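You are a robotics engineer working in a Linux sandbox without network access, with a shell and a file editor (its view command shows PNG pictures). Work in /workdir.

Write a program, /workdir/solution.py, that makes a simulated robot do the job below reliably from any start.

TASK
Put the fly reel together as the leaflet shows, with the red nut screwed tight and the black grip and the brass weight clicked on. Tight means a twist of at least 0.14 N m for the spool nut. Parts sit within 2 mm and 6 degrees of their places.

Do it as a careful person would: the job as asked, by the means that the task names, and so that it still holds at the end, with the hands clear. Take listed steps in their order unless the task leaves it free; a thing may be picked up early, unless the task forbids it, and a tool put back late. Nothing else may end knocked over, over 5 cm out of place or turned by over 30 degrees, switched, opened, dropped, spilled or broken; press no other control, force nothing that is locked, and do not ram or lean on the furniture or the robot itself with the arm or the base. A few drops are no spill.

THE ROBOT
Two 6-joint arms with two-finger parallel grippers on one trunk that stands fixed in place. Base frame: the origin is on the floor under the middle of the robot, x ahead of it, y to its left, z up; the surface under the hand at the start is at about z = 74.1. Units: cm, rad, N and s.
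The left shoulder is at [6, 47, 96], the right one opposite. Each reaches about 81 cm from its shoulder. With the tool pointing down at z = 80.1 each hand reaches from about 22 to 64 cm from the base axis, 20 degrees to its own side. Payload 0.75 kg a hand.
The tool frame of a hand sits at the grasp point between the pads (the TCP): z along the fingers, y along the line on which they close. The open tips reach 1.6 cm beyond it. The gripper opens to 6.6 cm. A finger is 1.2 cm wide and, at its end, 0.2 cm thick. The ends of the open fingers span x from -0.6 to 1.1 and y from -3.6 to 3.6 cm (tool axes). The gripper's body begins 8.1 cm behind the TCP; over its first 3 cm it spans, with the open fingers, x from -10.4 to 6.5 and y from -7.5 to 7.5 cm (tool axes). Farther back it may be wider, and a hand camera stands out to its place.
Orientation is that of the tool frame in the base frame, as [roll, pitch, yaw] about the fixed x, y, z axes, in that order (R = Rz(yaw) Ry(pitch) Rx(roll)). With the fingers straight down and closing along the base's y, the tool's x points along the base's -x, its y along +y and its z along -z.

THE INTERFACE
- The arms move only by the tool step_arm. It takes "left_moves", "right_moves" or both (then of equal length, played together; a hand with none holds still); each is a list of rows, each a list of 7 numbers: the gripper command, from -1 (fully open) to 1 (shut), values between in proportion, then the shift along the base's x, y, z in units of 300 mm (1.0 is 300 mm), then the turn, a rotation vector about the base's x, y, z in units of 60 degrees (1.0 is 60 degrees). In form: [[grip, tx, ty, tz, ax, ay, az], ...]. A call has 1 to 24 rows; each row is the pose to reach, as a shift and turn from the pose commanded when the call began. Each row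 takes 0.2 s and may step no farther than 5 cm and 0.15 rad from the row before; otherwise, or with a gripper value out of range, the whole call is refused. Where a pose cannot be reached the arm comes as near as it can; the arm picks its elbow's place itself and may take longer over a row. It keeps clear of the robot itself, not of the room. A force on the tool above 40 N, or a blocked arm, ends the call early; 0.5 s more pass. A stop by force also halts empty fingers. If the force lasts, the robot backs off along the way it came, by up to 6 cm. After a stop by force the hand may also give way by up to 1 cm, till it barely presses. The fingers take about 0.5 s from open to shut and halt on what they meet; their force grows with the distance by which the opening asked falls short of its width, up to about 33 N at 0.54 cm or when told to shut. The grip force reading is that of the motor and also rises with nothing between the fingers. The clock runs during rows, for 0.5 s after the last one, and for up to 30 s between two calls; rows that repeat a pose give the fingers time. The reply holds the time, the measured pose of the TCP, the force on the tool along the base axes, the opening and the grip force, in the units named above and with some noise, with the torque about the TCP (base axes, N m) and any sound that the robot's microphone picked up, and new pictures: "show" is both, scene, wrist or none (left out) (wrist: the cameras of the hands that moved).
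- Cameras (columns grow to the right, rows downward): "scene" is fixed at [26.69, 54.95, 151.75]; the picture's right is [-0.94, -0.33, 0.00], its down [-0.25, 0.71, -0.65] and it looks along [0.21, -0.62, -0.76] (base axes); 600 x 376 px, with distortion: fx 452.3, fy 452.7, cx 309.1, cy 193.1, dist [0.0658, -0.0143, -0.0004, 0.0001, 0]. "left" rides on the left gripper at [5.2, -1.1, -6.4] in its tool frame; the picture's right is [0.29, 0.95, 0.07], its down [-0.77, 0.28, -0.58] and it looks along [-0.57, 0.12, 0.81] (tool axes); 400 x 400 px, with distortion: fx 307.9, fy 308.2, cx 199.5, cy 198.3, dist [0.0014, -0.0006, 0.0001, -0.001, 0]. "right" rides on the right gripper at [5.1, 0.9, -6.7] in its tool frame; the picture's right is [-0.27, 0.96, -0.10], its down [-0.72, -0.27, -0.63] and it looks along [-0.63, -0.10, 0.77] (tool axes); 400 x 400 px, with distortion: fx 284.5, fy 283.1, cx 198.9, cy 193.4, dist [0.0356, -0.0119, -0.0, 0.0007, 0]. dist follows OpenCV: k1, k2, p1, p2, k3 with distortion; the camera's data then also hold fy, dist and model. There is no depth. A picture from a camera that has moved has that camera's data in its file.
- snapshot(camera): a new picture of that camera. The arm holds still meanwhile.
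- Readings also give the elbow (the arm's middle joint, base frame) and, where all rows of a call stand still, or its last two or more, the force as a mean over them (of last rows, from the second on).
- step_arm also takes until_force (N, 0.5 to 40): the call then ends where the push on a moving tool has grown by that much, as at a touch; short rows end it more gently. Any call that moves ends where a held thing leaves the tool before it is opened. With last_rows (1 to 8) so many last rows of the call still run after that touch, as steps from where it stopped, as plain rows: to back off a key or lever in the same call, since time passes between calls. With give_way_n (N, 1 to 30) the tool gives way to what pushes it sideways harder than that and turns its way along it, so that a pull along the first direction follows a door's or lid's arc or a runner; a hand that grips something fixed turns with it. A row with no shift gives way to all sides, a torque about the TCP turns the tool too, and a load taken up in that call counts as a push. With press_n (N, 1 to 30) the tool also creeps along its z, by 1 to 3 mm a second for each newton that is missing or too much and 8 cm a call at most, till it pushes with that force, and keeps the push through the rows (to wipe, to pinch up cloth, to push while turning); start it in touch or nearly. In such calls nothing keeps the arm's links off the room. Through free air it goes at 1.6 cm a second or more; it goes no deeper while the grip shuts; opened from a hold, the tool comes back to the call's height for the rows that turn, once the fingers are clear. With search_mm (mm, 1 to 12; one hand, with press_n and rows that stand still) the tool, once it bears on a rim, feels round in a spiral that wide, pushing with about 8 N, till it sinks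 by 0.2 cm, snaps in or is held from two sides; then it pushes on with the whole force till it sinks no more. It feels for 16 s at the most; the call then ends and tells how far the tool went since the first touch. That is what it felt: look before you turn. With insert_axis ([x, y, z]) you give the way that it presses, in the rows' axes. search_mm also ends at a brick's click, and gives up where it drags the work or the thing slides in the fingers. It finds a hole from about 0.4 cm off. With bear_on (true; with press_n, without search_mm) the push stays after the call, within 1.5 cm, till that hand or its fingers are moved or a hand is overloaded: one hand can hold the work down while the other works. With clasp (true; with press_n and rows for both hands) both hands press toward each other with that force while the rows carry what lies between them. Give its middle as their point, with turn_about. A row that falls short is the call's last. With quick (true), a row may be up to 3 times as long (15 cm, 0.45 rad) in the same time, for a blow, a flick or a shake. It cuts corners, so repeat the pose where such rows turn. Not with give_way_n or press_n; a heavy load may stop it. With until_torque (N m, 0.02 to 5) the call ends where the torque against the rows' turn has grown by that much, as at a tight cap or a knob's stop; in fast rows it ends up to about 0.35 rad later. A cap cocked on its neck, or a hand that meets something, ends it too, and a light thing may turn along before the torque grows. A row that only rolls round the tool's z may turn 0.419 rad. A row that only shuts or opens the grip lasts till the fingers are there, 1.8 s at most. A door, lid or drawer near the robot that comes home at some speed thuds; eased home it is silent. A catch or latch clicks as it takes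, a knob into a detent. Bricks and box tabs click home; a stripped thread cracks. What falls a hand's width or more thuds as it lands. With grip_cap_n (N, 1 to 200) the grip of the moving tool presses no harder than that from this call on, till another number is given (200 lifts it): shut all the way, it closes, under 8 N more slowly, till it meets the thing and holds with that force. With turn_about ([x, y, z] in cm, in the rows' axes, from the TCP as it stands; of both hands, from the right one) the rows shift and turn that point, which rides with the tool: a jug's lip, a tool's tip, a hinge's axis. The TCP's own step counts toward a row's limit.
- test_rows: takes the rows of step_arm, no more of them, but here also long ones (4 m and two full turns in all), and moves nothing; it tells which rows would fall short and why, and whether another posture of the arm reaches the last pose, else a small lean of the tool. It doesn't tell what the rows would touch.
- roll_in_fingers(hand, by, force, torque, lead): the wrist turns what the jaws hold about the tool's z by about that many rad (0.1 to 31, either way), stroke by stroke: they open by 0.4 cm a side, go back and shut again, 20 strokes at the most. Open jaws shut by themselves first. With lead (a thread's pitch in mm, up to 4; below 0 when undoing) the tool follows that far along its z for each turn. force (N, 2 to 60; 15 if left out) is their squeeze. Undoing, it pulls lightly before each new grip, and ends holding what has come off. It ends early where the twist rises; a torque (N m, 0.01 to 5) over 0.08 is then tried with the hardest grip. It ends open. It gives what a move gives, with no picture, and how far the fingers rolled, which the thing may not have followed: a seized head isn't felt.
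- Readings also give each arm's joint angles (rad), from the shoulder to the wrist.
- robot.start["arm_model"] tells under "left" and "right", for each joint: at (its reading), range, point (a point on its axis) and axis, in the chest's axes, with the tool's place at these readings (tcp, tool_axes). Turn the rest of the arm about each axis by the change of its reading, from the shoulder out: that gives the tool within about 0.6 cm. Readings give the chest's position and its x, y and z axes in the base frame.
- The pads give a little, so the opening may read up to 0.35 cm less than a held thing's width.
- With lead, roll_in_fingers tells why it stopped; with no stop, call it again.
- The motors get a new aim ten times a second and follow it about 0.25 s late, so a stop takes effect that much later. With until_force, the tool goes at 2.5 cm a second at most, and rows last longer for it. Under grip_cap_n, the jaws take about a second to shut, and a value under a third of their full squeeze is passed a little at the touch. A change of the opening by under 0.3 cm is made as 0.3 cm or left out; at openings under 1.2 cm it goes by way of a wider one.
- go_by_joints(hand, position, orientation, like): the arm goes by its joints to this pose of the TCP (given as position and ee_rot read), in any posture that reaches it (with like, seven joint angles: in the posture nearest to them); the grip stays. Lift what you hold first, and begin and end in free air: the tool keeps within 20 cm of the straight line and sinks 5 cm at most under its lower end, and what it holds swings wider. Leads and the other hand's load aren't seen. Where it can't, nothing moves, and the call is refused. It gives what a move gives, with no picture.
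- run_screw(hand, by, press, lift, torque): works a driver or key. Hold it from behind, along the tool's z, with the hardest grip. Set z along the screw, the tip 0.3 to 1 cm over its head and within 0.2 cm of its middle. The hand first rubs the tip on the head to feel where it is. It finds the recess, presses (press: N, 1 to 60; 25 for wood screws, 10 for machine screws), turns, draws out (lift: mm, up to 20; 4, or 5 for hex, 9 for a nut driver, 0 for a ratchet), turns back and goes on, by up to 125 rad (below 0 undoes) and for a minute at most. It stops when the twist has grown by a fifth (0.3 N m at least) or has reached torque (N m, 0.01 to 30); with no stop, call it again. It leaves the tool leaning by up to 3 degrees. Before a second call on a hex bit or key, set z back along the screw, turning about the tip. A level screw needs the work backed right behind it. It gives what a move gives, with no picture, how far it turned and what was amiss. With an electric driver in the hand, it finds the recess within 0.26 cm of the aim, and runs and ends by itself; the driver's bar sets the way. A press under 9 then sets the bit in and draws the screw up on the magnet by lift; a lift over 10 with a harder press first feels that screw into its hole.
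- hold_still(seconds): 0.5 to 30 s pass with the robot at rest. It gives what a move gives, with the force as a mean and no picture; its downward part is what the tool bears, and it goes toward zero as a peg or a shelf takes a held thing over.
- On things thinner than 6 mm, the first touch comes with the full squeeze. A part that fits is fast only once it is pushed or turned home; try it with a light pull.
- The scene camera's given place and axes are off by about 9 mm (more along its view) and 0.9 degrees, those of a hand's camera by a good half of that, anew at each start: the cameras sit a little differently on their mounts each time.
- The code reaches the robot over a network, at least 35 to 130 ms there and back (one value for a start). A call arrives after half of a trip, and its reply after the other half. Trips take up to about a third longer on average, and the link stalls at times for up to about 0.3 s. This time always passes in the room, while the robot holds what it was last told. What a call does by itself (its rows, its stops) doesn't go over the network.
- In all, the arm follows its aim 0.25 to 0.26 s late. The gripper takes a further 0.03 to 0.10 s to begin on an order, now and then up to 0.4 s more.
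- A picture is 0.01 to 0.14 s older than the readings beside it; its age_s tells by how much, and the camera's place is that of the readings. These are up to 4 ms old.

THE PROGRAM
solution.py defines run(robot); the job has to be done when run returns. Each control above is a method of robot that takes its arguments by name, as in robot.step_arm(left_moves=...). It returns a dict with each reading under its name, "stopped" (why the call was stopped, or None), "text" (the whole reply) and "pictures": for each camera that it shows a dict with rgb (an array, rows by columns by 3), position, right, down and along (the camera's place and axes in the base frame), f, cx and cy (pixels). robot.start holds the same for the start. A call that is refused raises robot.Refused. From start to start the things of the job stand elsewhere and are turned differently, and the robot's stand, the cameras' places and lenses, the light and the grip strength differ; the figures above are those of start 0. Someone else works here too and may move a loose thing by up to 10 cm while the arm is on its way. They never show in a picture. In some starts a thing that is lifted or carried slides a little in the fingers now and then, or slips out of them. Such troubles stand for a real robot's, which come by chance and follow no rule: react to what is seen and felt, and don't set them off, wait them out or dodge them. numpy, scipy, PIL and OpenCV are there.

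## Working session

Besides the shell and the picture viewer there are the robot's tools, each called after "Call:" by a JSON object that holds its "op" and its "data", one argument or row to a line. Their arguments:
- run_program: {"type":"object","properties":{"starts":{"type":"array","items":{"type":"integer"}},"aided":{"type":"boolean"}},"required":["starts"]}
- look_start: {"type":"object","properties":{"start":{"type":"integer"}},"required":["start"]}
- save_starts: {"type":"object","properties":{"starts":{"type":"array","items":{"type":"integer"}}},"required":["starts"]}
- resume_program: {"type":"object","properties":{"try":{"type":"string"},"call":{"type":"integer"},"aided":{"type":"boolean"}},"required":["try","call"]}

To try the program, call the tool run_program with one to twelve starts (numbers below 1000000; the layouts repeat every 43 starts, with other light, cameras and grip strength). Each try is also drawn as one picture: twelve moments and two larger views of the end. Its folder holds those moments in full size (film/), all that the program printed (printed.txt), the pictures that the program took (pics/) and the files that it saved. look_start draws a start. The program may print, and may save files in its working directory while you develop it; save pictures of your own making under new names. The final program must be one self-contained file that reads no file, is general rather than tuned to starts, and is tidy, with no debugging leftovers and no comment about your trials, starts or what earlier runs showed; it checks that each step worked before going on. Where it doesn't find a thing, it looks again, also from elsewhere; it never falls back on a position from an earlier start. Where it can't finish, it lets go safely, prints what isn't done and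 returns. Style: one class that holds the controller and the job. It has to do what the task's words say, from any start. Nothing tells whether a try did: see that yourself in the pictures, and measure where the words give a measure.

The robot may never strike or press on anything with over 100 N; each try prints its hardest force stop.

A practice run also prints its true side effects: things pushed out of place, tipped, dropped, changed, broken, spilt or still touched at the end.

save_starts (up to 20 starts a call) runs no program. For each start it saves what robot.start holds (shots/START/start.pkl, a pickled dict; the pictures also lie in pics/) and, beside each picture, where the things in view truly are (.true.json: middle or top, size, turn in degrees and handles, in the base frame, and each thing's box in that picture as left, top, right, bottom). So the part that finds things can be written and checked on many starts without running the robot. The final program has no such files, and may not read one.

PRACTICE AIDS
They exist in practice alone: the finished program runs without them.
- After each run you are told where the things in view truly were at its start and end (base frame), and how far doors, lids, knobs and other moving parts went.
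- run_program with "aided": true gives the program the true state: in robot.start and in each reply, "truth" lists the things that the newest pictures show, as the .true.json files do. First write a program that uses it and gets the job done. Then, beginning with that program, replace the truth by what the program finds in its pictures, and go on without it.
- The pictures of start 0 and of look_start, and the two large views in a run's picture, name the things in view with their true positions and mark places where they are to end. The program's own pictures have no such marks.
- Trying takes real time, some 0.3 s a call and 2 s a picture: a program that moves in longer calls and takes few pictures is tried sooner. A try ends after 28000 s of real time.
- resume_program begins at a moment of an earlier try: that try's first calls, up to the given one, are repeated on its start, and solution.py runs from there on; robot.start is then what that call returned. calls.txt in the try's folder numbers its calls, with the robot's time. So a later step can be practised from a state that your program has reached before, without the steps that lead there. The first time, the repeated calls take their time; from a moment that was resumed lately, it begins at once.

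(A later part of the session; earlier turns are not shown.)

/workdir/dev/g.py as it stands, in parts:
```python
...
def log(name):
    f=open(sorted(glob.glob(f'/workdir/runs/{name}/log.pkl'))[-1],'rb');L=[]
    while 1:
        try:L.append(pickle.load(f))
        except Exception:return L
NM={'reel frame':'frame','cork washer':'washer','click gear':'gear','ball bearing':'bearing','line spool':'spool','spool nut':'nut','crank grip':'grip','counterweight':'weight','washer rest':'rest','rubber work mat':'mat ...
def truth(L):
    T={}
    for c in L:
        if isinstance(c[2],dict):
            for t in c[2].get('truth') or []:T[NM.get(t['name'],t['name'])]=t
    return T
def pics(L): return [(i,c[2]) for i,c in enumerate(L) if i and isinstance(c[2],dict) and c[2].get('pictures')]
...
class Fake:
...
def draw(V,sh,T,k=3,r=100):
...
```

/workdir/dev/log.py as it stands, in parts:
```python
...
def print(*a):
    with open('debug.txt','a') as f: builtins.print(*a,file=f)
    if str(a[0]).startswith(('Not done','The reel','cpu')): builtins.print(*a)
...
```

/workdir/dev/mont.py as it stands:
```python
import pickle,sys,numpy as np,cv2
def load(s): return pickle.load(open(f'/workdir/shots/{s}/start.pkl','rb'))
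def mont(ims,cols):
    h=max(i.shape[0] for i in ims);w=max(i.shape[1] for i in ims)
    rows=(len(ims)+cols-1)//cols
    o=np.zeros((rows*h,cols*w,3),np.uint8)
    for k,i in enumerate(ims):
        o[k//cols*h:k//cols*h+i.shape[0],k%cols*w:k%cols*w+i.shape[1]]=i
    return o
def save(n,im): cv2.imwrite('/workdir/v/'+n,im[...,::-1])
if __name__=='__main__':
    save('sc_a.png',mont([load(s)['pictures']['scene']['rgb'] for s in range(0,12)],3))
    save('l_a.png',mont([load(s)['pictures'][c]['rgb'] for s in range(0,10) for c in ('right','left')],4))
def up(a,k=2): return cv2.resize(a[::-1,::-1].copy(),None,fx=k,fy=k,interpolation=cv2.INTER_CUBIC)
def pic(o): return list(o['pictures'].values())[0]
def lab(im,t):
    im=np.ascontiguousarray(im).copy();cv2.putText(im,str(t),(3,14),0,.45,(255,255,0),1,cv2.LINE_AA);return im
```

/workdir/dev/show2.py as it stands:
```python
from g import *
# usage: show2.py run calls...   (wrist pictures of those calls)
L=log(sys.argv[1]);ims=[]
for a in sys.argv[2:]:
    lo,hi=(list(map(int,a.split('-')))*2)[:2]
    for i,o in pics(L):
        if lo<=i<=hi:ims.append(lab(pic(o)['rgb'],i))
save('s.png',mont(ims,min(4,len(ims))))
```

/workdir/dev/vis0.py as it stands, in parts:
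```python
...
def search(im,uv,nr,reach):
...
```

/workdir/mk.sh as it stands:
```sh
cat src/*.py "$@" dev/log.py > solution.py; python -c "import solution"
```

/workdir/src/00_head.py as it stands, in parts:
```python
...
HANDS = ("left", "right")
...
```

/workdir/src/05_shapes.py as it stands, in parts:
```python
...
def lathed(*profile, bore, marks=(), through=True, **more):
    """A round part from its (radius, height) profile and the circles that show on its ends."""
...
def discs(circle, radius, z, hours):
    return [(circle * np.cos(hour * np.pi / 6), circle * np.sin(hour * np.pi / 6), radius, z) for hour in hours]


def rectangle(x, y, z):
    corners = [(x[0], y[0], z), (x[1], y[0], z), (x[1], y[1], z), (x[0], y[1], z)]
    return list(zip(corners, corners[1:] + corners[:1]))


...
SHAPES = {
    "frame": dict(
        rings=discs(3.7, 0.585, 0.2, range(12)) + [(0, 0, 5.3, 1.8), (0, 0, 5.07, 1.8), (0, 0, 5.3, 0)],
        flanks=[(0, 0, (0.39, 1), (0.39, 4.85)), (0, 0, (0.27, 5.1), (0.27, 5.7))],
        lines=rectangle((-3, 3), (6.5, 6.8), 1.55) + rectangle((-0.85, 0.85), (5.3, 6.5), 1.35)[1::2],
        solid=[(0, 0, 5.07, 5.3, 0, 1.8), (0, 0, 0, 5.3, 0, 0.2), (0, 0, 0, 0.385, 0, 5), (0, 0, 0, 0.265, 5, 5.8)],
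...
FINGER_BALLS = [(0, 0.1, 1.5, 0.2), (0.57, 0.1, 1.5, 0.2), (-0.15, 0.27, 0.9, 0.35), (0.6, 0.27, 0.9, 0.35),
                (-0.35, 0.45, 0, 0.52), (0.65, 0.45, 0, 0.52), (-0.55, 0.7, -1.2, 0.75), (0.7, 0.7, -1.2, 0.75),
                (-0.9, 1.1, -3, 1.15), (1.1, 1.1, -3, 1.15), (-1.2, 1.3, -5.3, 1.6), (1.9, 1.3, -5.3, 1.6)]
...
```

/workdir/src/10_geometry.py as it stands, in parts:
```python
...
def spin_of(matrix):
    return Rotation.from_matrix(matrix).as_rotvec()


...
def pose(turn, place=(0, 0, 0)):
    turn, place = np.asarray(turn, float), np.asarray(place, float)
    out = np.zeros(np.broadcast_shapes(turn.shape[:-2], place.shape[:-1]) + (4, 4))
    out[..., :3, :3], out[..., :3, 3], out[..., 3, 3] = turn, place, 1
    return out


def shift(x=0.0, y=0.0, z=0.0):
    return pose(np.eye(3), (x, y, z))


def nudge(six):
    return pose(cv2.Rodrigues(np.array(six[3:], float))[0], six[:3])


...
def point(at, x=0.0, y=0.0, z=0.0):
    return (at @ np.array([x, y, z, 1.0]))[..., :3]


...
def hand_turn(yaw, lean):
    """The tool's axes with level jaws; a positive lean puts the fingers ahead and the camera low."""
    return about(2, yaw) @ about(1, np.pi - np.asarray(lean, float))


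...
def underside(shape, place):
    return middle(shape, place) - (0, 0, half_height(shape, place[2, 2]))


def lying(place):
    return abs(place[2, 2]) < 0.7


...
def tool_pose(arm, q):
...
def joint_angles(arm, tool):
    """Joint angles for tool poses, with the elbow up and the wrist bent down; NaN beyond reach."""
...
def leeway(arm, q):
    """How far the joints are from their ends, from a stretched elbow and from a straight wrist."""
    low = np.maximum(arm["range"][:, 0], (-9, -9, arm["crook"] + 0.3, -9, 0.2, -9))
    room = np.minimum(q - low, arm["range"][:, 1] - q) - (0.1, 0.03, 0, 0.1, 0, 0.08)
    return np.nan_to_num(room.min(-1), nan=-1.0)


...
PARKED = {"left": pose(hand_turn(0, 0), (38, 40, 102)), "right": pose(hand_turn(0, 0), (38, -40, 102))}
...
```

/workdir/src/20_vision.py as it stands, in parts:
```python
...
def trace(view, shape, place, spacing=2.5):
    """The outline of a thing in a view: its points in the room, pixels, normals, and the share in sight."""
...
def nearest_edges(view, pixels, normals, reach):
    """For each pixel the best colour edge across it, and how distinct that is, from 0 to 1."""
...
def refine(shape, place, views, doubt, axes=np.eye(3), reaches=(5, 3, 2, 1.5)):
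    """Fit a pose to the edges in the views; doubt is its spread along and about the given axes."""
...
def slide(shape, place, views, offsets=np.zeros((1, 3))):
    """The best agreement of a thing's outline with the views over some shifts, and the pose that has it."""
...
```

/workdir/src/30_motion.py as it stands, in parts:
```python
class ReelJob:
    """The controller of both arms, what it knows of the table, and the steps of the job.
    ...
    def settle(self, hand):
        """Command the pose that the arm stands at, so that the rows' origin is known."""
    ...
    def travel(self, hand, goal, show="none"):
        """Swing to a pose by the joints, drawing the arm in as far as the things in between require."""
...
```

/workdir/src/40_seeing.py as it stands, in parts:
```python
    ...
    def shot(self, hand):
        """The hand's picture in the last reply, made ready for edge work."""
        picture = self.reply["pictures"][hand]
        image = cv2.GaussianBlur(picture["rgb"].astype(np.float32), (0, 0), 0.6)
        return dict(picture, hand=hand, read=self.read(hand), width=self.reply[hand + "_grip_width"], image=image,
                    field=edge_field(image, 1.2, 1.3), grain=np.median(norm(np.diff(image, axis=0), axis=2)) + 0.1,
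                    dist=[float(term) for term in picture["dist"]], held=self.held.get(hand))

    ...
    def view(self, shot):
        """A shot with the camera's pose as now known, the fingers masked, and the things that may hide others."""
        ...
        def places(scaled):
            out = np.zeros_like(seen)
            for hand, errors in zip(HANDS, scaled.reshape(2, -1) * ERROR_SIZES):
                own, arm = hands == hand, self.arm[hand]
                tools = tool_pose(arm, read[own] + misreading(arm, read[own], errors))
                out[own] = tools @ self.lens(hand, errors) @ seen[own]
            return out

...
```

View /workdir/v/s.png

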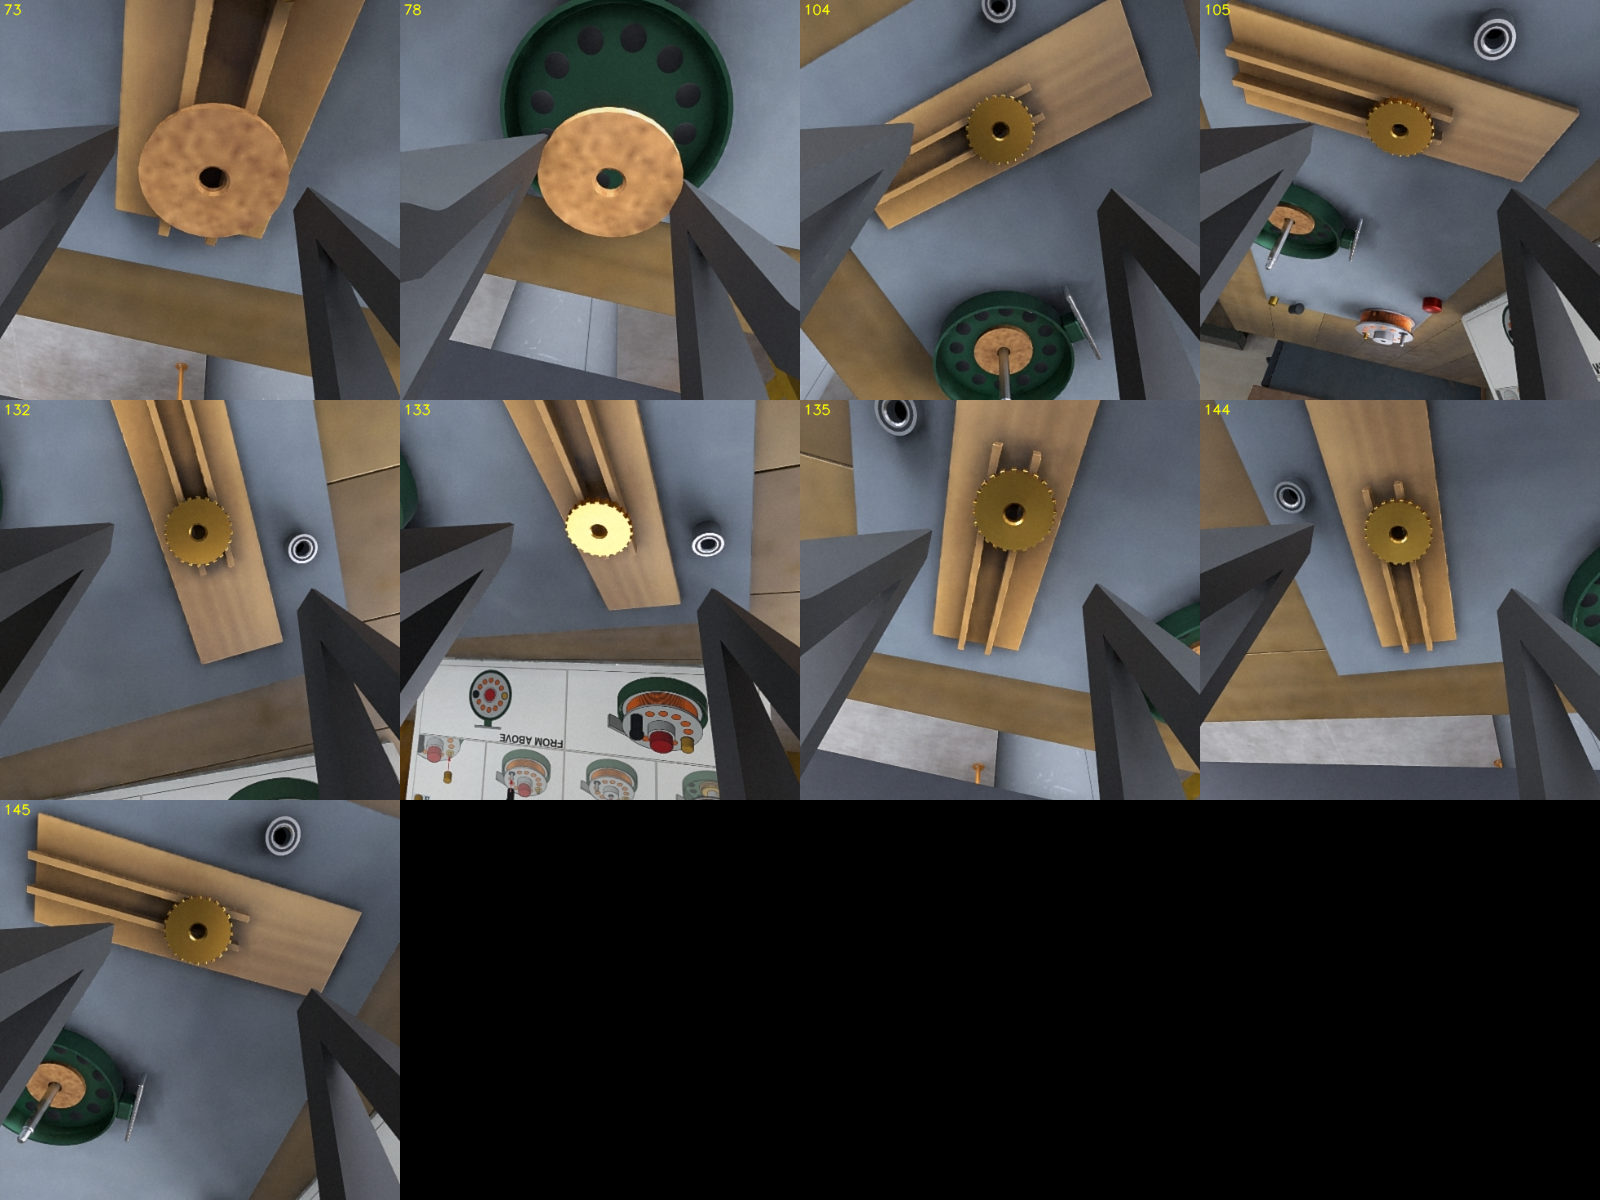

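```bash
cd /workdir && grep -v ' frame left\| frame right' runs/020_start5/printed.txt | cut -c1-170 | sed -n '/===== nut/,/^319 gauge/p'; cd dev; python - <<'E'
from g import *
for k,t in truth(log('020_start5')).items():print(k,t['size'])
E
python show2.py 020_start5 168-169 183-186 229-230 233 239 261-262
```

```text
262 ===== nut t 527.30 cpu 71.30
264 locate nut 0.65 | TRUE nut [ 0.26 -0.08 -0.22] tilt 180/0
264 plan nut inf left [27.14 -8.18 73.93] [-0. -0.  1.] [37.02 -3.97 81.43] [ 0.  0. -1.]
264 move nut 8.89 right [27.42 -9.15 75.94] [-0.36  0.62 -0.7 ] [ 28.58 -10.79  77.22] [ 0.49 -0.49 -0.72]
265 track nut 0.79 [1.] [ 0.1  -0.08  0.07] | TRUE nut [ 0.36 -0.16 -0.15] tilt 180/0
266 track nut 0.75 [1. 1.] [-0.1   0.12 -0.22] | TRUE nut [ 0.25 -0.04 -0.37] tilt 180/0
267 track nut 0.75 [1. 1.] [ 0.07 -0.04  0.14] | TRUE nut [ 0.32 -0.08 -0.23] tilt 180/0
268 pick [ 0.08 -0.01 -0.07]
269 grasp nut 2.58 32.60
271 inspect nut 0.73 0.73 [-0.    0.01 -0.06] [ 0.25 -0.13  0.26] | TRUE nut [ 0.38 -0.1  -0.03] tilt 91/89
273 lower 1.80 [-0.07  0.1   0.02] [0.4 2.6 2.7]
274 lower 1.60 [-0.07 -0.06 -0.09] [ -3.4 -11.5   4.2]
275 lower 1.40 [-0.02  0.1   0.09] [-2.4 -7.6  4.4]
   # 276 ["right hand out of reach, approached as far as the arm can: row 2 (row 2: the arm would meet the robot's body; short by 0.3 cm and 0.0 rad)"]
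Setback: the right arm stopped (it fell short).
281 inspect nut 0.74 0.74 [ 0.    0.   -0.01] [-0.    0.01 -0.  ] | TRUE nut [ 0.39 -0.15  0.  ] tilt 92/89
283 lower 1.67 [0.   0.11 0.02] [-0.2  3.8  3.6]
284 lower 1.46 [-0.06 -0.02 -0.09] [-1.7 -3.3  2.7]
285 lower 1.25 [-0.04  0.01 -0.12] [ -2.4 -11.5   4.2]
286 lower 1.04 [-0.04  0.03  0.07] [ 0.3  1.4 -0.2]
   # 287 ["right hand out of reach, approached as far as the arm can: row 3 (row 3: the arm would meet the robot's body; short by 0.4 cm and 0.0 rad)"]
Setback: the right arm stopped (it fell short).
292 inspect nut 0.74 0.74 [-0.  0.  0.] [0.07 0.04 0.07] | TRUE nut [ 0.35 -0.08 -0.02] tilt 92/88
294 lower 1.69 [ 0.01  0.1  -0.1 ] [-0.9 -4.4  2.5]
295 lower 1.47 [-0.04  0.08  0.04] [0.5 2.3 2.5]
296 lower 1.26 [-0.07  0.1   0.16] [-1.5 -5.5  4.2]
297 lower 1.05 [-0.07  0.1   0.37] [-1.3 -5.1  4.1]
302 track spool 0.82 [1.   0.99] [0.   0.01 0.01] | TRUE spool [ 0.34 -0.16 -0.1 ] tilt 0/0 dyaw -0
304 track spool 0.87 [0.97 0.92] [-0.03  0.01  0.01] | TRUE spool [ 0.31 -0.15 -0.09] tilt 0/0 dyaw -0
304 gauge nut 0.14 [ 0.05 -0.16  0.77] [ 0.66 -1.72] 0.58 | TRUE nut [7.57 6.77 5.18] tilt 2/84
307 locate nut 0.58 | TRUE nut [ 0.26 -0.12 -0.12] tilt 89/84
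307 plan nut inf left [28.24 -9.88 75.54] [ 0.7  -0.72 -0.02] [36.92 -4.15 81.76] [ 0. -0. -1.]
307 move nut 2.83 right [ 28.66 -10.3   76.91] [ 0.49 -0.5  -0.71] [ 30.16 -18.19  76.39] [-0.49  0.5  -0.72]
308 track nut 0.64 [1.] [0.02 0.   0.09] | TRUE nut [ 0.28 -0.12 -0.02] tilt 89/84
309 track nut 0.62 [1. 1.] [ 0.04 -0.03 -0.03] | TRUE nut [ 0.32 -0.14 -0.05] tilt 89/84
   # 310 ["right hand out of reach, approached as far as the arm can: row 4 (row 4: the arm would meet the robot's body; short by 0.9 cm and 0.0 rad)"]
Setback: the right arm stopped (it fell short).
317 track spool 0.83 [1.   0.99] [ 0.03  0.   -0.01] | TRUE spool [ 0.34 -0.15 -0.1 ] tilt 0/0 dyaw -0
319 track spool 0.87 [0.94 0.93] [-0.03  0.01  0.02] | TRUE spool [ 0.32 -0.14 -0.08] tilt 0/0 dyaw -0
319 gauge nut 0.08 [0.25 0.3  0.2 ] [-0.2   0.15] 0.57 | TRUE nut [8.03 6.63 4.61] tilt 0/84
frame [10.6, 12.1, 5.8]
washer [4.6, 4.4, 0.4]
gear [3.7, 3.5, 0.5]
bearing [1.8, 1.7, 1.2]
spool [9.4, 9.4, 4.2]
nut [2.7, 2.7, 1.4]
grip [1.8, 1.8, 2.7]
weight [1.4, 1.4, 1.2]
rest [6.0, 19.0, 1.5]
mat [54.0, 26.0, 0.3]
leaflet [42.0, 19.3, 26.5]
```

View /workdir/v/s.png

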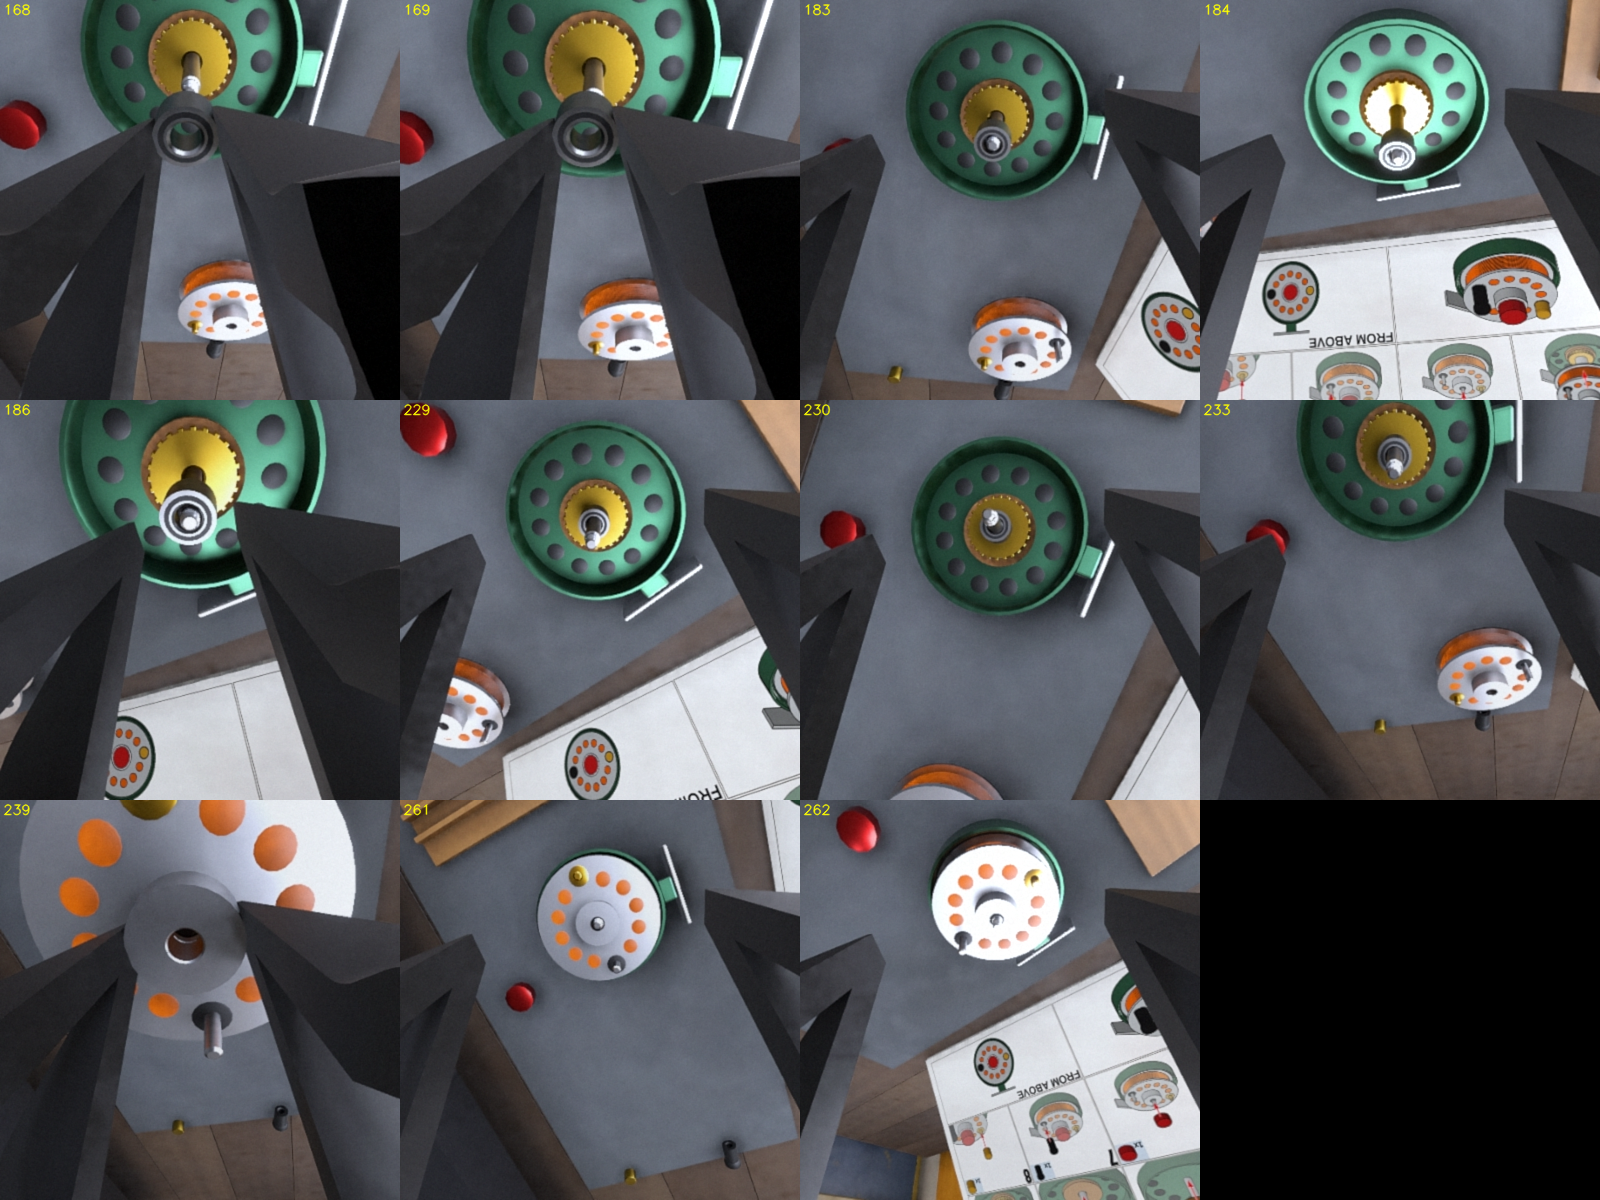

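```bash
cd /workdir && cat > dev/e9.py <<'E'
def run(robot):
    import re
    j=ReelJob(robot);R=[]
    for h in HANDS:j.settle(h)
    for h in HANDS:j.travel(h,PARKED[h])
    h='right';arm=j.arm[h];A=j.aim[h];q0=joint_angles(arm,A)
    for z in(75.5,):
     for y in(8,-2,-12,-22,-34):
      for yaw in np.arange(-6,6)*np.pi/6+.1:
        for lean in(-.77,-.5,-.25,0,.25,.5,.77):
            xs=np.r_[36,34,32,np.arange(31,15,-1)];G=pose(hand_turn(yaw,lean),np.c_[xs,0*xs+y,0*xs+z]);q=joint_angles(arm,G);ok=leeway(arm,q)>0
            if ok.sum()<5:continue
            G=G[ok];xs=xs[ok];P=[*tool_pose(arm,np.linspace(q0,q[ok][0],7)[1:-1]),*G]
            rows=[[-1,*(a-A)[:3,3]/30,*spin_of(a[:3,:3]@A[:3,:3].T)*3/np.pi] for a in P]
            try:o=robot.test_rows(right_moves=np.array(rows).tolist())
            except robot.Refused:continue
            R.append((y,z,yaw,lean,xs,o['text']))
    pickle.dump((R,arm,j.mount[h]),open('probe.pkl','wb'))
E
sh mk.sh dev/e9.py
```

```text
(no output)
```

Call:
{"op": "run_program", "data": {
  "starts": [5],
  "aided": true
}}

```text
start 5: the program ran to its end; ended at 37 s after 361 calls; force stops 0; side effects: none; picture: runs/021_start5/film.png
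truly, at the start (base frame, cm): reel frame middle [36.2, -8.0, 77.5], turned -88.0 degrees; cork washer middle [27.6, 7.9, 76.3], turned -78.0 degrees; click gear middle [34.1, 8.7, 76.4], turned -85.0 degrees; ball bearing middle [30.2, 14.2, 75.2], turned -7.0 degrees; line spool middle [41.4, -24.6, 76.7], turned 32.0 degrees; spool nut middle [26.6, -8.1, 75.3], turned -52.0 degrees; crank grip middle [40.9, -33.7, 75.4], turned 83.0 degrees; counterweight middle [29.0, -34.0, 75.2], turned -147.0 degrees; washer rest middle [34.1, 8.7, 75.4], turned 95.0 degrees; rubber work mat middle [35.0, -8.1, 74.5], turned -88.0 degrees; fly reel leaflet middle [60.5, -7.9, 87.6], turned -91.0 degrees
truly, at the end (base frame, cm): reel frame middle [36.2, -8.0, 77.5], turned -88.0 degrees; cork washer middle [27.6, 7.9, 76.3], turned -78.0 degrees; click gear middle [34.1, 8.7, 76.4], turned -85.0 degrees; ball bearing middle [30.2, 14.2, 75.2], turned -7.0 degrees; line spool middle [41.4, -24.6, 76.7], turned 32.0 degrees; spool nut middle [26.6, -8.1, 75.3], turned -52.0 degrees; crank grip middle [40.9, -33.7, 75.4], turned 83.0 degrees; counterweight middle [29.0, -34.0, 75.2], turned -147.0 degrees; washer rest middle [34.1, 8.7, 75.4], turned 95.0 degrees; rubber work mat middle [35.0, -8.1, 74.5], turned -88.0 degrees; fly reel leaflet middle [60.5, -7.9, 87.6], turned -91.0 degrees
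cpu 2 calls 361
```

View /workdir/runs/020_start5/film.png

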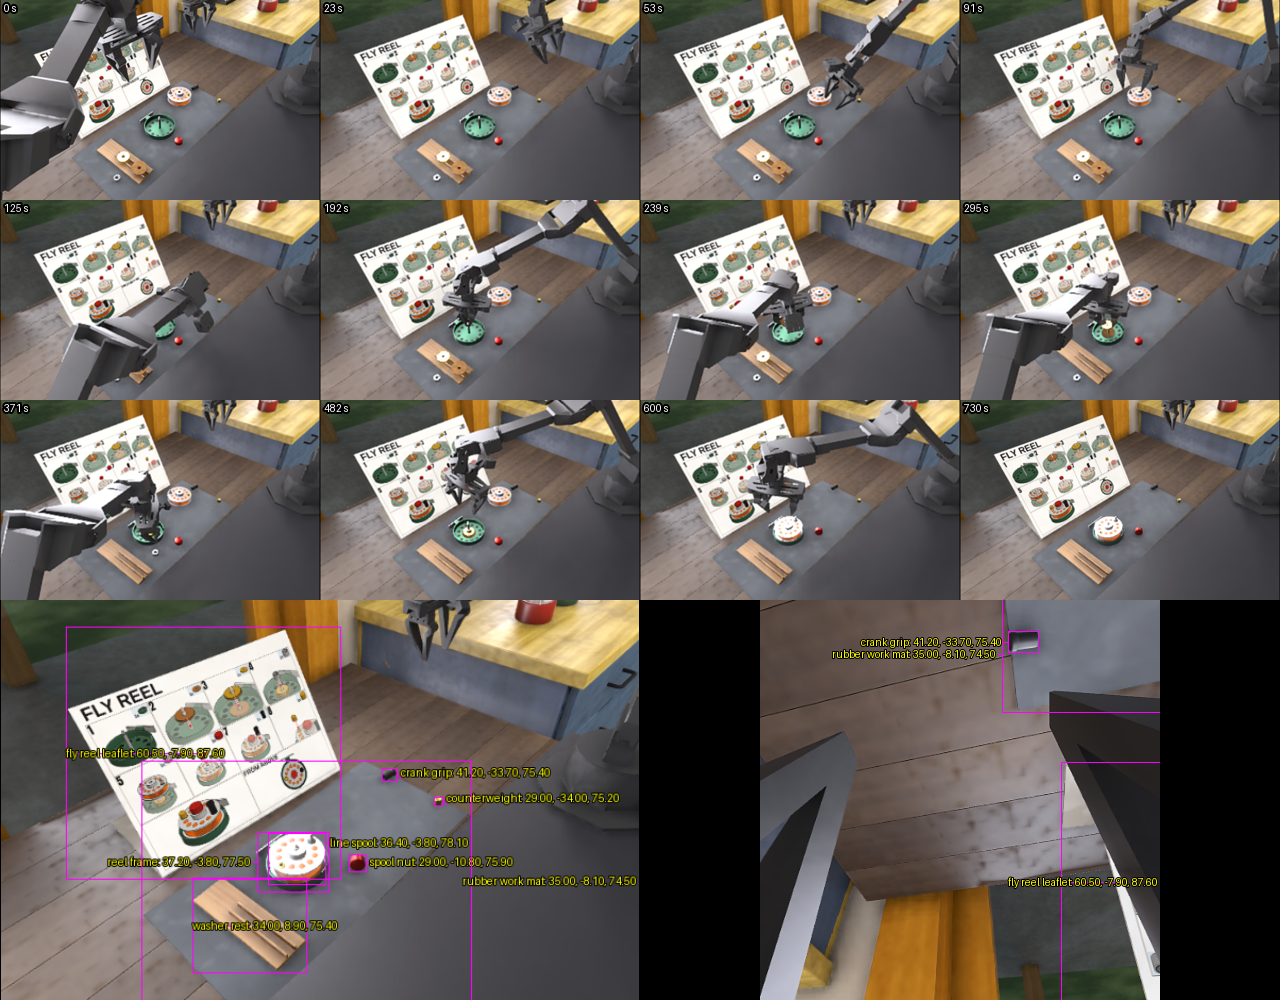

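```bash
cd /workdir/dev && cat > p1.py <<'E'
from g import *
import re
R,arm,mount=pickle.load(open('../runs/021_start5/probe.pkl','rb'));D={}
for y,z,yaw,lean,xs,t in R:
    m=re.search(r'short: row ([\d, ]+)\(',t);rows=[int(a) for a in m.group(1).split(',')] if m else []
    bad=[xs[r-6] for r in rows if r>=6];ok=[x for x in xs if x not in bad]
    D[y,round(yaw,1),lean]=(min(ok) if ok else 99, bool(bad))
for y in(8,-2,-12,-22,-34):
    print('y',y)
    for lean in(-.77,-.5,-.25,0,.25,.5,.77):print('%5.2f'%lean,*['%3d%s'%(D[k][0],' ' if D[k][1] else '-') if (k:=(y,round(yaw,1),lean)) in D else '  . ' for yaw in np.arange(-6,6)*np.pi/6+.1])
pickle.dump(D,open('/tmp/probe.pkl','wb'))
E
python p1.py
```

```text
y 8
-0.77  99   99    .   25   22   20    .    .    .    .    .    . 
-0.50  99   99   99   25   23   21    .    .    .    .    .    . 
-0.25  99   99   99   25   24   22   20    .    .    .    .   99 
 0.00  99   99   99   26   25   23   24   24   25   26   25   23 
 0.25  99    .    .    .    .   25   26   26   26   25   24   22 
 0.50   .    .    .    .    .    .   28   27   27   25   23   21 
 0.77   .    .    .    .    .    .   31   29    .   25   22   20 
y -2
-0.77  99   99   30   25   22   20   19    .    .    .   99   34 
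-0.50  99   99    .   25   23   21   19   22   24   26   29   34 
-0.25  99   99   34   25   24   22   20   23   25   26   27   31 
 0.00  99   99    .   26   25   23   24   24   25   26   25   23 
 0.25  99   99    .   26   26   25   26   26   26   25   24   22 
 0.50  99   99    .   26   28   27   28   27    .   25   23   21 
 0.77  99    .    .    .   99   30   31   29   31   25   22   20 
y -12
-0.77  99   99   28   25   22   20   19   21   23   26   29   34 
-0.50  99   99    .   25   23   21   19   22   24   26   29   34 
-0.25  99   99   26   25   24   22   20   23   25   26   27   31 
 0.00  99   99   30-  26   25   23   24   24   25   26   25   23 
 0.25  99   99    .   26   26   25   26   26   26   25   24   22 
 0.50  99   99    .   26   28   27   28   27    .   25   23   21 
 0.77  99   99    .   26   29   30   31   29    .   25   22   20 
y -22
-0.77  99   99   28   25   22   20   19   21   23   26   29   34 
-0.50  99   99   28   25   23   21   19   22   24   26   29   34 
-0.25  99   99   28-  25   24   22   20   23   25   26   27   31 
 0.00  99   99   26   26   25   23   24   24   25   26   25   23 
 0.25  99   99   27-  26   26   25   26   28-  28-  25   24   22 
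 0.50  99   99   29-  26   28   27   28   27   27   25   23   21 
 0.77  99   99   30-  26   29   30   31    .    .   25-  22   20 
y -34
-0.77  99   32   28   25   22   20   19   21   23   26   29   34 
-0.50  99   32   28   25   23   21   19   22   24   26   29   34 
-0.25   .    .   29   25   24   22   20   23   25   26   27   31 
 0.00  99   34   26   26   25   23   24   24   25   26   25   23 
 0.25  99    .   25   26   26   25    .    .   29-  25   24   22 
 0.50  99    .   24   26   28   27   29-   .   27   25   23   21 
 0.77   .    .   26-  26   29    .   99   99   36   28   22-  20 
```

```bash
cd /workdir/dev && cat > p2.py <<'E'
from g import *
R,arm,mount=pickle.load(open('../runs/021_start5/probe.pkl','rb'));D=pickle.load(open('/tmp/probe.pkl','rb'))
B={}
for (y,yaw,lean),(x,b) in D.items():
    if b and x<99:B[yaw,lean]=min(x,B.get((yaw,lean),99))
Y=np.arange(-6,6)*np.pi/6+.1;LE=(-.77,-.5,-.25,0,.25,.5,.77)
K=[(y,l) for l in LE for y in Y if (round(y,1),l) in B and y>-2.4];X=np.array([B[round(y,1),l]-.5 for y,l in K]);RR=hand_turn(*np.array(K).T)
fin=np.array(FINGER_BALLS)+(0,3.3,0,0)
def limit(p):
    fx,tz=p[:2];hb=[(0,s*p[2],p[3],p[4]) for s in(-1,1)]+[(p[5],0,p[6],p[7]),(p[8],p[9],p[10],p[11]),(0,0,p[12],p[13]),(0,-2,-11,3.8),(0,2,-11,3.8),(0,0,-21,4.5)]
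    b=np.array([*fin,*fin*(1,-1,1,1),*hb]);c=b[:,:3]@RR.transpose(0,2,1)+(0,0,75.5);h=np.maximum(c[...,2]-tz,0)
    x=np.where(h<b[:,3],fx+np.sqrt(np.maximum(b[:,3]**2-h**2,0)),fx-8*(h-b[:,3]))-c[...,0];return x.max(1),x.argmax(1)
p0=np.array([16.5,84.5,5.8,-9.3,2.1,-9.3,-12.3,3,*point(mount,z=-2),2.2,-16,3.5])
p=least_squares(lambda p:np.r_[limit(p)[0]-X,.7*(p-p0)],p0,loss='soft_l1').x
print(p0,p,sep='\n')
for P in p0,p:
    e=dict(zip(K,zip(X-limit(P)[0],limit(P)[1])))
    for l in LE:print('%5.2f'%l,*['%5.1f/%2d'%e[y,l] if (y,l) in e else '    .   ' for y in Y])
    print()
E
python p2.py
```

```text
[ 16.5   84.5    5.8   -9.3    2.1   -9.3  -12.3    3.     6.03   1.38  -7.87   2.2  -16.     3.5 ]
[ 17.37  84.11   5.04  -9.04   2.99  -9.21 -12.39   2.59   5.     1.33  -8.91   1.24 -16.01   3.5 ]
-0.77     .        .      1.0/24   0.8/24   1.0/23   0.1/13   0.0/ 1   0.6/ 1   1.2/11   0.5/25   0.1/26   0.1/26
-0.50     .        .      1.8/24   0.6/24   1.2/23   1.1/27  -1.7/27   0.9/27   1.4/25   0.7/25   0.8/26   1.2/26
-0.25     .        .      0.7/24   0.4/24   1.4/23  -0.2/27  -3.2/27  -0.2/27   1.6/25   0.9/25   0.0/26   0.1/26
 0.00     .        .      1.6/24   1.2/24   1.2/24  -1.1/27  -1.3/27  -0.9/27   0.6/25   1.2/25   1.2/25  -0.1/26
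 0.25     .        .      1.6/24   0.9/24   0.8/24  -0.7/27  -1.1/27  -0.3/27   0.7/25   0.4/25   1.5/25   1.6/10
 0.50     .        .      1.4/24   0.7/24   1.6/24   0.1/27  -0.4/27  -0.4/27   0.8/25   0.6/25   1.5/10   1.6/ 8
 0.77     .        .        .      0.5/24   1.4/24   0.4/28   0.5/28   0.5/28   4.0/25   0.8/25   1.1/ 8   0.5/ 0

-0.77     .        .     -0.0/24  -0.3/24   0.2/23  -0.8/13  -0.9/ 1  -0.2/ 1   0.1/25  -0.5/25  -0.4/26  -0.4/26
-0.50     .        .      0.8/24  -0.4/24   0.3/23   0.4/13  -0.6/ 1   0.5/11   0.3/25  -0.3/25   0.3/26   0.8/26
-0.25     .        .     -0.4/24  -0.7/24   0.4/24   0.2/23  -0.5/11   0.4/11   0.5/25  -0.1/25  -0.2/26  -0.1/26
 0.00     .        .      0.6/24   0.1/24   0.1/24  -0.1/23  -0.2/27   0.1/27  -0.4/25   0.1/25   0.1/25   0.1/25
 0.25     .        .      0.5/24  -0.1/24  -0.3/24   0.0/27  -0.3/27   0.4/25  -0.4/25  -0.7/25   0.4/25   0.8/10
 0.50     .        .      0.3/24  -0.3/24   0.5/24  -0.2/29   0.1/27  -0.3/25  -0.2/25  -0.4/25   0.6/25   0.8/ 8
 0.77     .        .        .     -0.5/24   0.4/24  -0.0/28   0.1/28  -0.1/30   3.0/25  -0.3/25   0.2/ 8  -0.4/ 0
```

```bash
cd /workdir/dev && cat >> g.py <<'E'
def checks(name):
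    f=open(f'/workdir/runs/{name}/checks.pkl','rb');L=[]
    while 1:
        try:L.append(pickle.load(f)[1])
        except Exception:return L
def restored(name,n=0):
    L=log(name);j=ReelJob(Fake(L));fs=sorted(glob.glob(f'/workdir/runs/{name}/state_*.pkl'),key=lambda f:int(f.split('_')[-1][:-4]))
    f=([f for f in fs if int(f.split('_')[-1][:-4])<=n] or fs[:1])[-1];j.__dict__.update(pickle.load(open(f,'rb')));return j,L
def shots_before(j,L,n,k):
    S=[]
    for i,o in [p for p in pics(L) if p[0]<=n][-k:]:
        j.reply=o;S.append(dict(j.shot(list(o['pictures'])[0]),i=i,truth={NM.get(t['name']):t for t in o.get('truth') or []}))
    return S
E
cat > dims.py <<'E'
from g import *
from scipy.spatial import cKDTree
def dims(make,p0,groups,names,prior=.15,rounds=(4,3,2,2)):
    p=np.array(p0,float);G=[g[0] for g in groups]
    for reach in rounds:
        sh=make(p);H=np.eye(len(p))/prior**2;b=H@(p-p0);rms=[]
        for gi,(_,V) in enumerate(groups):
            G[gi]=refine(sh,G[gi],V,(.5,.5,.5,.02,.02,.1),reaches=(reach,2));E=[]
            for v in V:
                _,px,nm,_=trace(v,sh,G[gi])
                if len(px)>5:e,d=nearest_edges(v,px,nm,reach);E.append((dict(v,around=(),clear=v['clear']|True),e,d))
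            def res(x):
                s=make(x[6:]);o=[]
                for v,e,d in E:
                    _,px,nm,_=trace(v,s,G[gi]@nudge(x[:6]),.8);k=cKDTree(px).query(e)[1];o.append(((px[k]-e)*nm[k]).sum(1)*d)
                return np.hstack(o)
            x=np.r_[np.zeros(6),p];r=res(x);J=np.array([res(x+1e-3*d)-r for d in np.eye(len(x))])/1e-3;ok=np.abs(J).max(0)<400
            w=ok*.3/(1+(r/.6)**2);A=(J*w)@J.T;c=(J*w)@r;A[:6,:6]+=np.diag([1,1,1,2500,2500,100]);Ai=inv(A[:6,:6])
            H+=A[6:,6:]-A[6:,:6]@Ai@A[:6,6:];b+=c[6:]-A[6:,:6]@Ai@c[:6];rms.append(np.median(abs(r)))
        p-=np.linalg.solve(H,b)
    print('  '.join('%s %.3f>%.3f(%.3f)'%t for t in zip(names.split(),p0,p,np.diag(inv(H))**.5)),'res %.2f'%np.mean(rms),len(groups))
    return p,G
def groups(runs,name,most=14):
    out=[]
    for r in runs:
        j,L=restored(r);C=checks(r);j.places={};mine=[]
        for a,c in zip(C,C[1:]+C[-1:]):
            if a['name']!=name or not a['what']:continue
            k={'locate':2,'gauge':0}.get(a['what'][0],0)
            if a['what'][0]=='track' and c['what']==['inspect'] and c['name']==name and 'pick' in L[a['n']][3]:k=3
            if name=='frame' and a['what'][0]=='survey':mine+=[(a['place'],[j.view(s)]) for s in shots_before(j,L,a['n'],8)]
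            if k:mine.append((a['place'],[j.view(s) for s in shots_before(j,L,a['n'],k)]))
        out+=[g for g in mine if slide(SHAPES[name],*g)[0]>.5][:most]
    return out
MAKE={'frame':(lambda p:dict(SHAPES['frame'],rings=discs(p[0],p[1],p[2],range(12))+[(0,0,5.3,p[3]),(0,0,p[4],p[3]),(0,0,5.3,0)],flanks=[(0,0,(p[5],1),(p[5],4.85))],
    lines=rectangle((-p[6],p[6]),(p[7],p[8]),p[9])+rectangle((-p[10],p[10]),(5.3,6.5),p[11])[1::2]),[3.7,.585,.2,1.8,5.07,.39,3,6.5,6.8,1.55,.85,1.35],'circle disc z rim inner spindle fx y0 y1 fz nx nz'),
 'spool':(lambda p:dict(SHAPES['spool'],rings=discs(p[0],p[1],p[2],(1,2,3,4,5,7,8,9,10,11))+[(0,0,4.7,p[3]),(0,0,4.7,0),(0,0,p[4],p[5]),(0,0,p[6],p[5]),(p[7],0,p[8],p[9]),(-p[7],0,p[10],p[9])]),[3.1,.53,2.3,2.3,1.6,3.45,.48,3.6,.72,2.3,.73],'circle disc z rim hub hubz bore pin pad padz pad2'),
 'washer':(lambda p:lathed((p[0],0),(p[0],p[1]),bore=p[2]),[2.3,.4,.42],'r h bore'),
 'bearing':(lambda p:lathed((p[0],0),(p[5],p[1]),bore=p[2],marks=p[3:5]),[.88,1.2,.5,.59,.71,.88],'r h bore m1 m2 top'),
 'nut':(lambda p:lathed((p[0],0),(p[0],p[1]),(p[2],p[3]),bore=.3,through=False),[1.3,1.22,1.09,1.39],'r h1 top h'),
 'weight':(lambda p:lathed((p[0],0),(p[1],p[2]),bore=.26,through=False),[.68,.66,1.2],'r top h'),
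 'grip':(lambda p:lathed((p[0],0),(p[0],p[1]),(p[2],p[3]),(p[4],p[5]),bore=.3,through=False),[.74,1.86,.9,2.3,.83,2.68],'r h1 r2 h2 top h')}
if __name__=='__main__':
  for k in sys.argv[2:]:
    g=groups(sys.argv[1].split(','),k)
    if k=='nut':g=[(shift(*underside(SHAPES[k],P)),V) for P,V in g if not lying(P)]
    print(k,end=' ');dims(MAKE[k][0],MAKE[k][1],g,MAKE[k][2])
E
export OMP_NUM_THREADS=1; (python dims.py 020_start0,020_start5 frame >/tmp/a.txt 2>&1 & python dims.py 020_start0,020_start5 spool washer bearing nut > /tmp/b.txt 2>&1; wait); cat /tmp/a.txt /tmp/b.txt; python - <<'E'
from g import *
j,L=restored('020_start0');C=checks('020_start0');F=j.places['frame'];V=[j.view(s) for s in shots_before(j,L,[c for c in C if c['what']==['survey']][0]['n'],16)]
V=sorted(V,key=lambda v:v['camera'][2,3])[:2];sh=dict(SHAPES['frame']);sh['rings']=sh['rings']+[(0,0,.27,5.8),(0,0,.39,5)]
ims=[]
for v in V:v['around']=();ims+=draw([v],sh,refine(SHAPES['frame'],F,[v],[.5]*3+[.1]*3),4,220)
save('s.png',mont(ims,2))
E
```

```text
frame circle 3.700>3.698(0.003)  disc 0.585>0.589(0.002)  z 0.200>0.192(0.011)  rim 1.800>1.786(0.008)  inner 5.070>5.082(0.003)  spindle 0.390>0.390(0.005)  fx 3.000>3.148(0.020)  y0 6.500>6.563(0.011)  y1 6.800>6.793(0.009)  fz 1.550>1.592(0.019)  nx 0.850>0.846(0.012)  nz 1.350>1.421(0.042) res 0.14 18
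spool circle 3.100>3.103(0.006)  disc 0.530>0.533(0.003)  z 2.300>2.304(0.043)  rim 2.300>2.325(0.043)  hub 1.600>1.603(0.005)  hubz 3.450>3.453(0.046)  bore 0.480>0.505(0.008)  pin 3.600>3.593(0.015)  pad 0.720>0.723(0.008)  padz 2.300>2.313(0.044)  pad2 0.730>0.731(0.015) res 0.18 2
washer r 2.300>2.308(0.003)  h 0.400>0.392(0.038)  bore 0.420>0.423(0.008) res 0.25 4
bearing r 0.880>0.893(0.004)  h 1.200>1.206(0.040)  bore 0.500>0.499(0.006)  m1 0.590>0.600(0.005)  m2 0.710>0.743(0.005)  top 0.880>0.896(0.004) res 0.19 4
nut r 1.300>1.312(0.009)  h1 1.220>1.235(0.046)  top 1.090>1.045(0.014)  h 1.390>1.357(0.054) res 0.26 2
```

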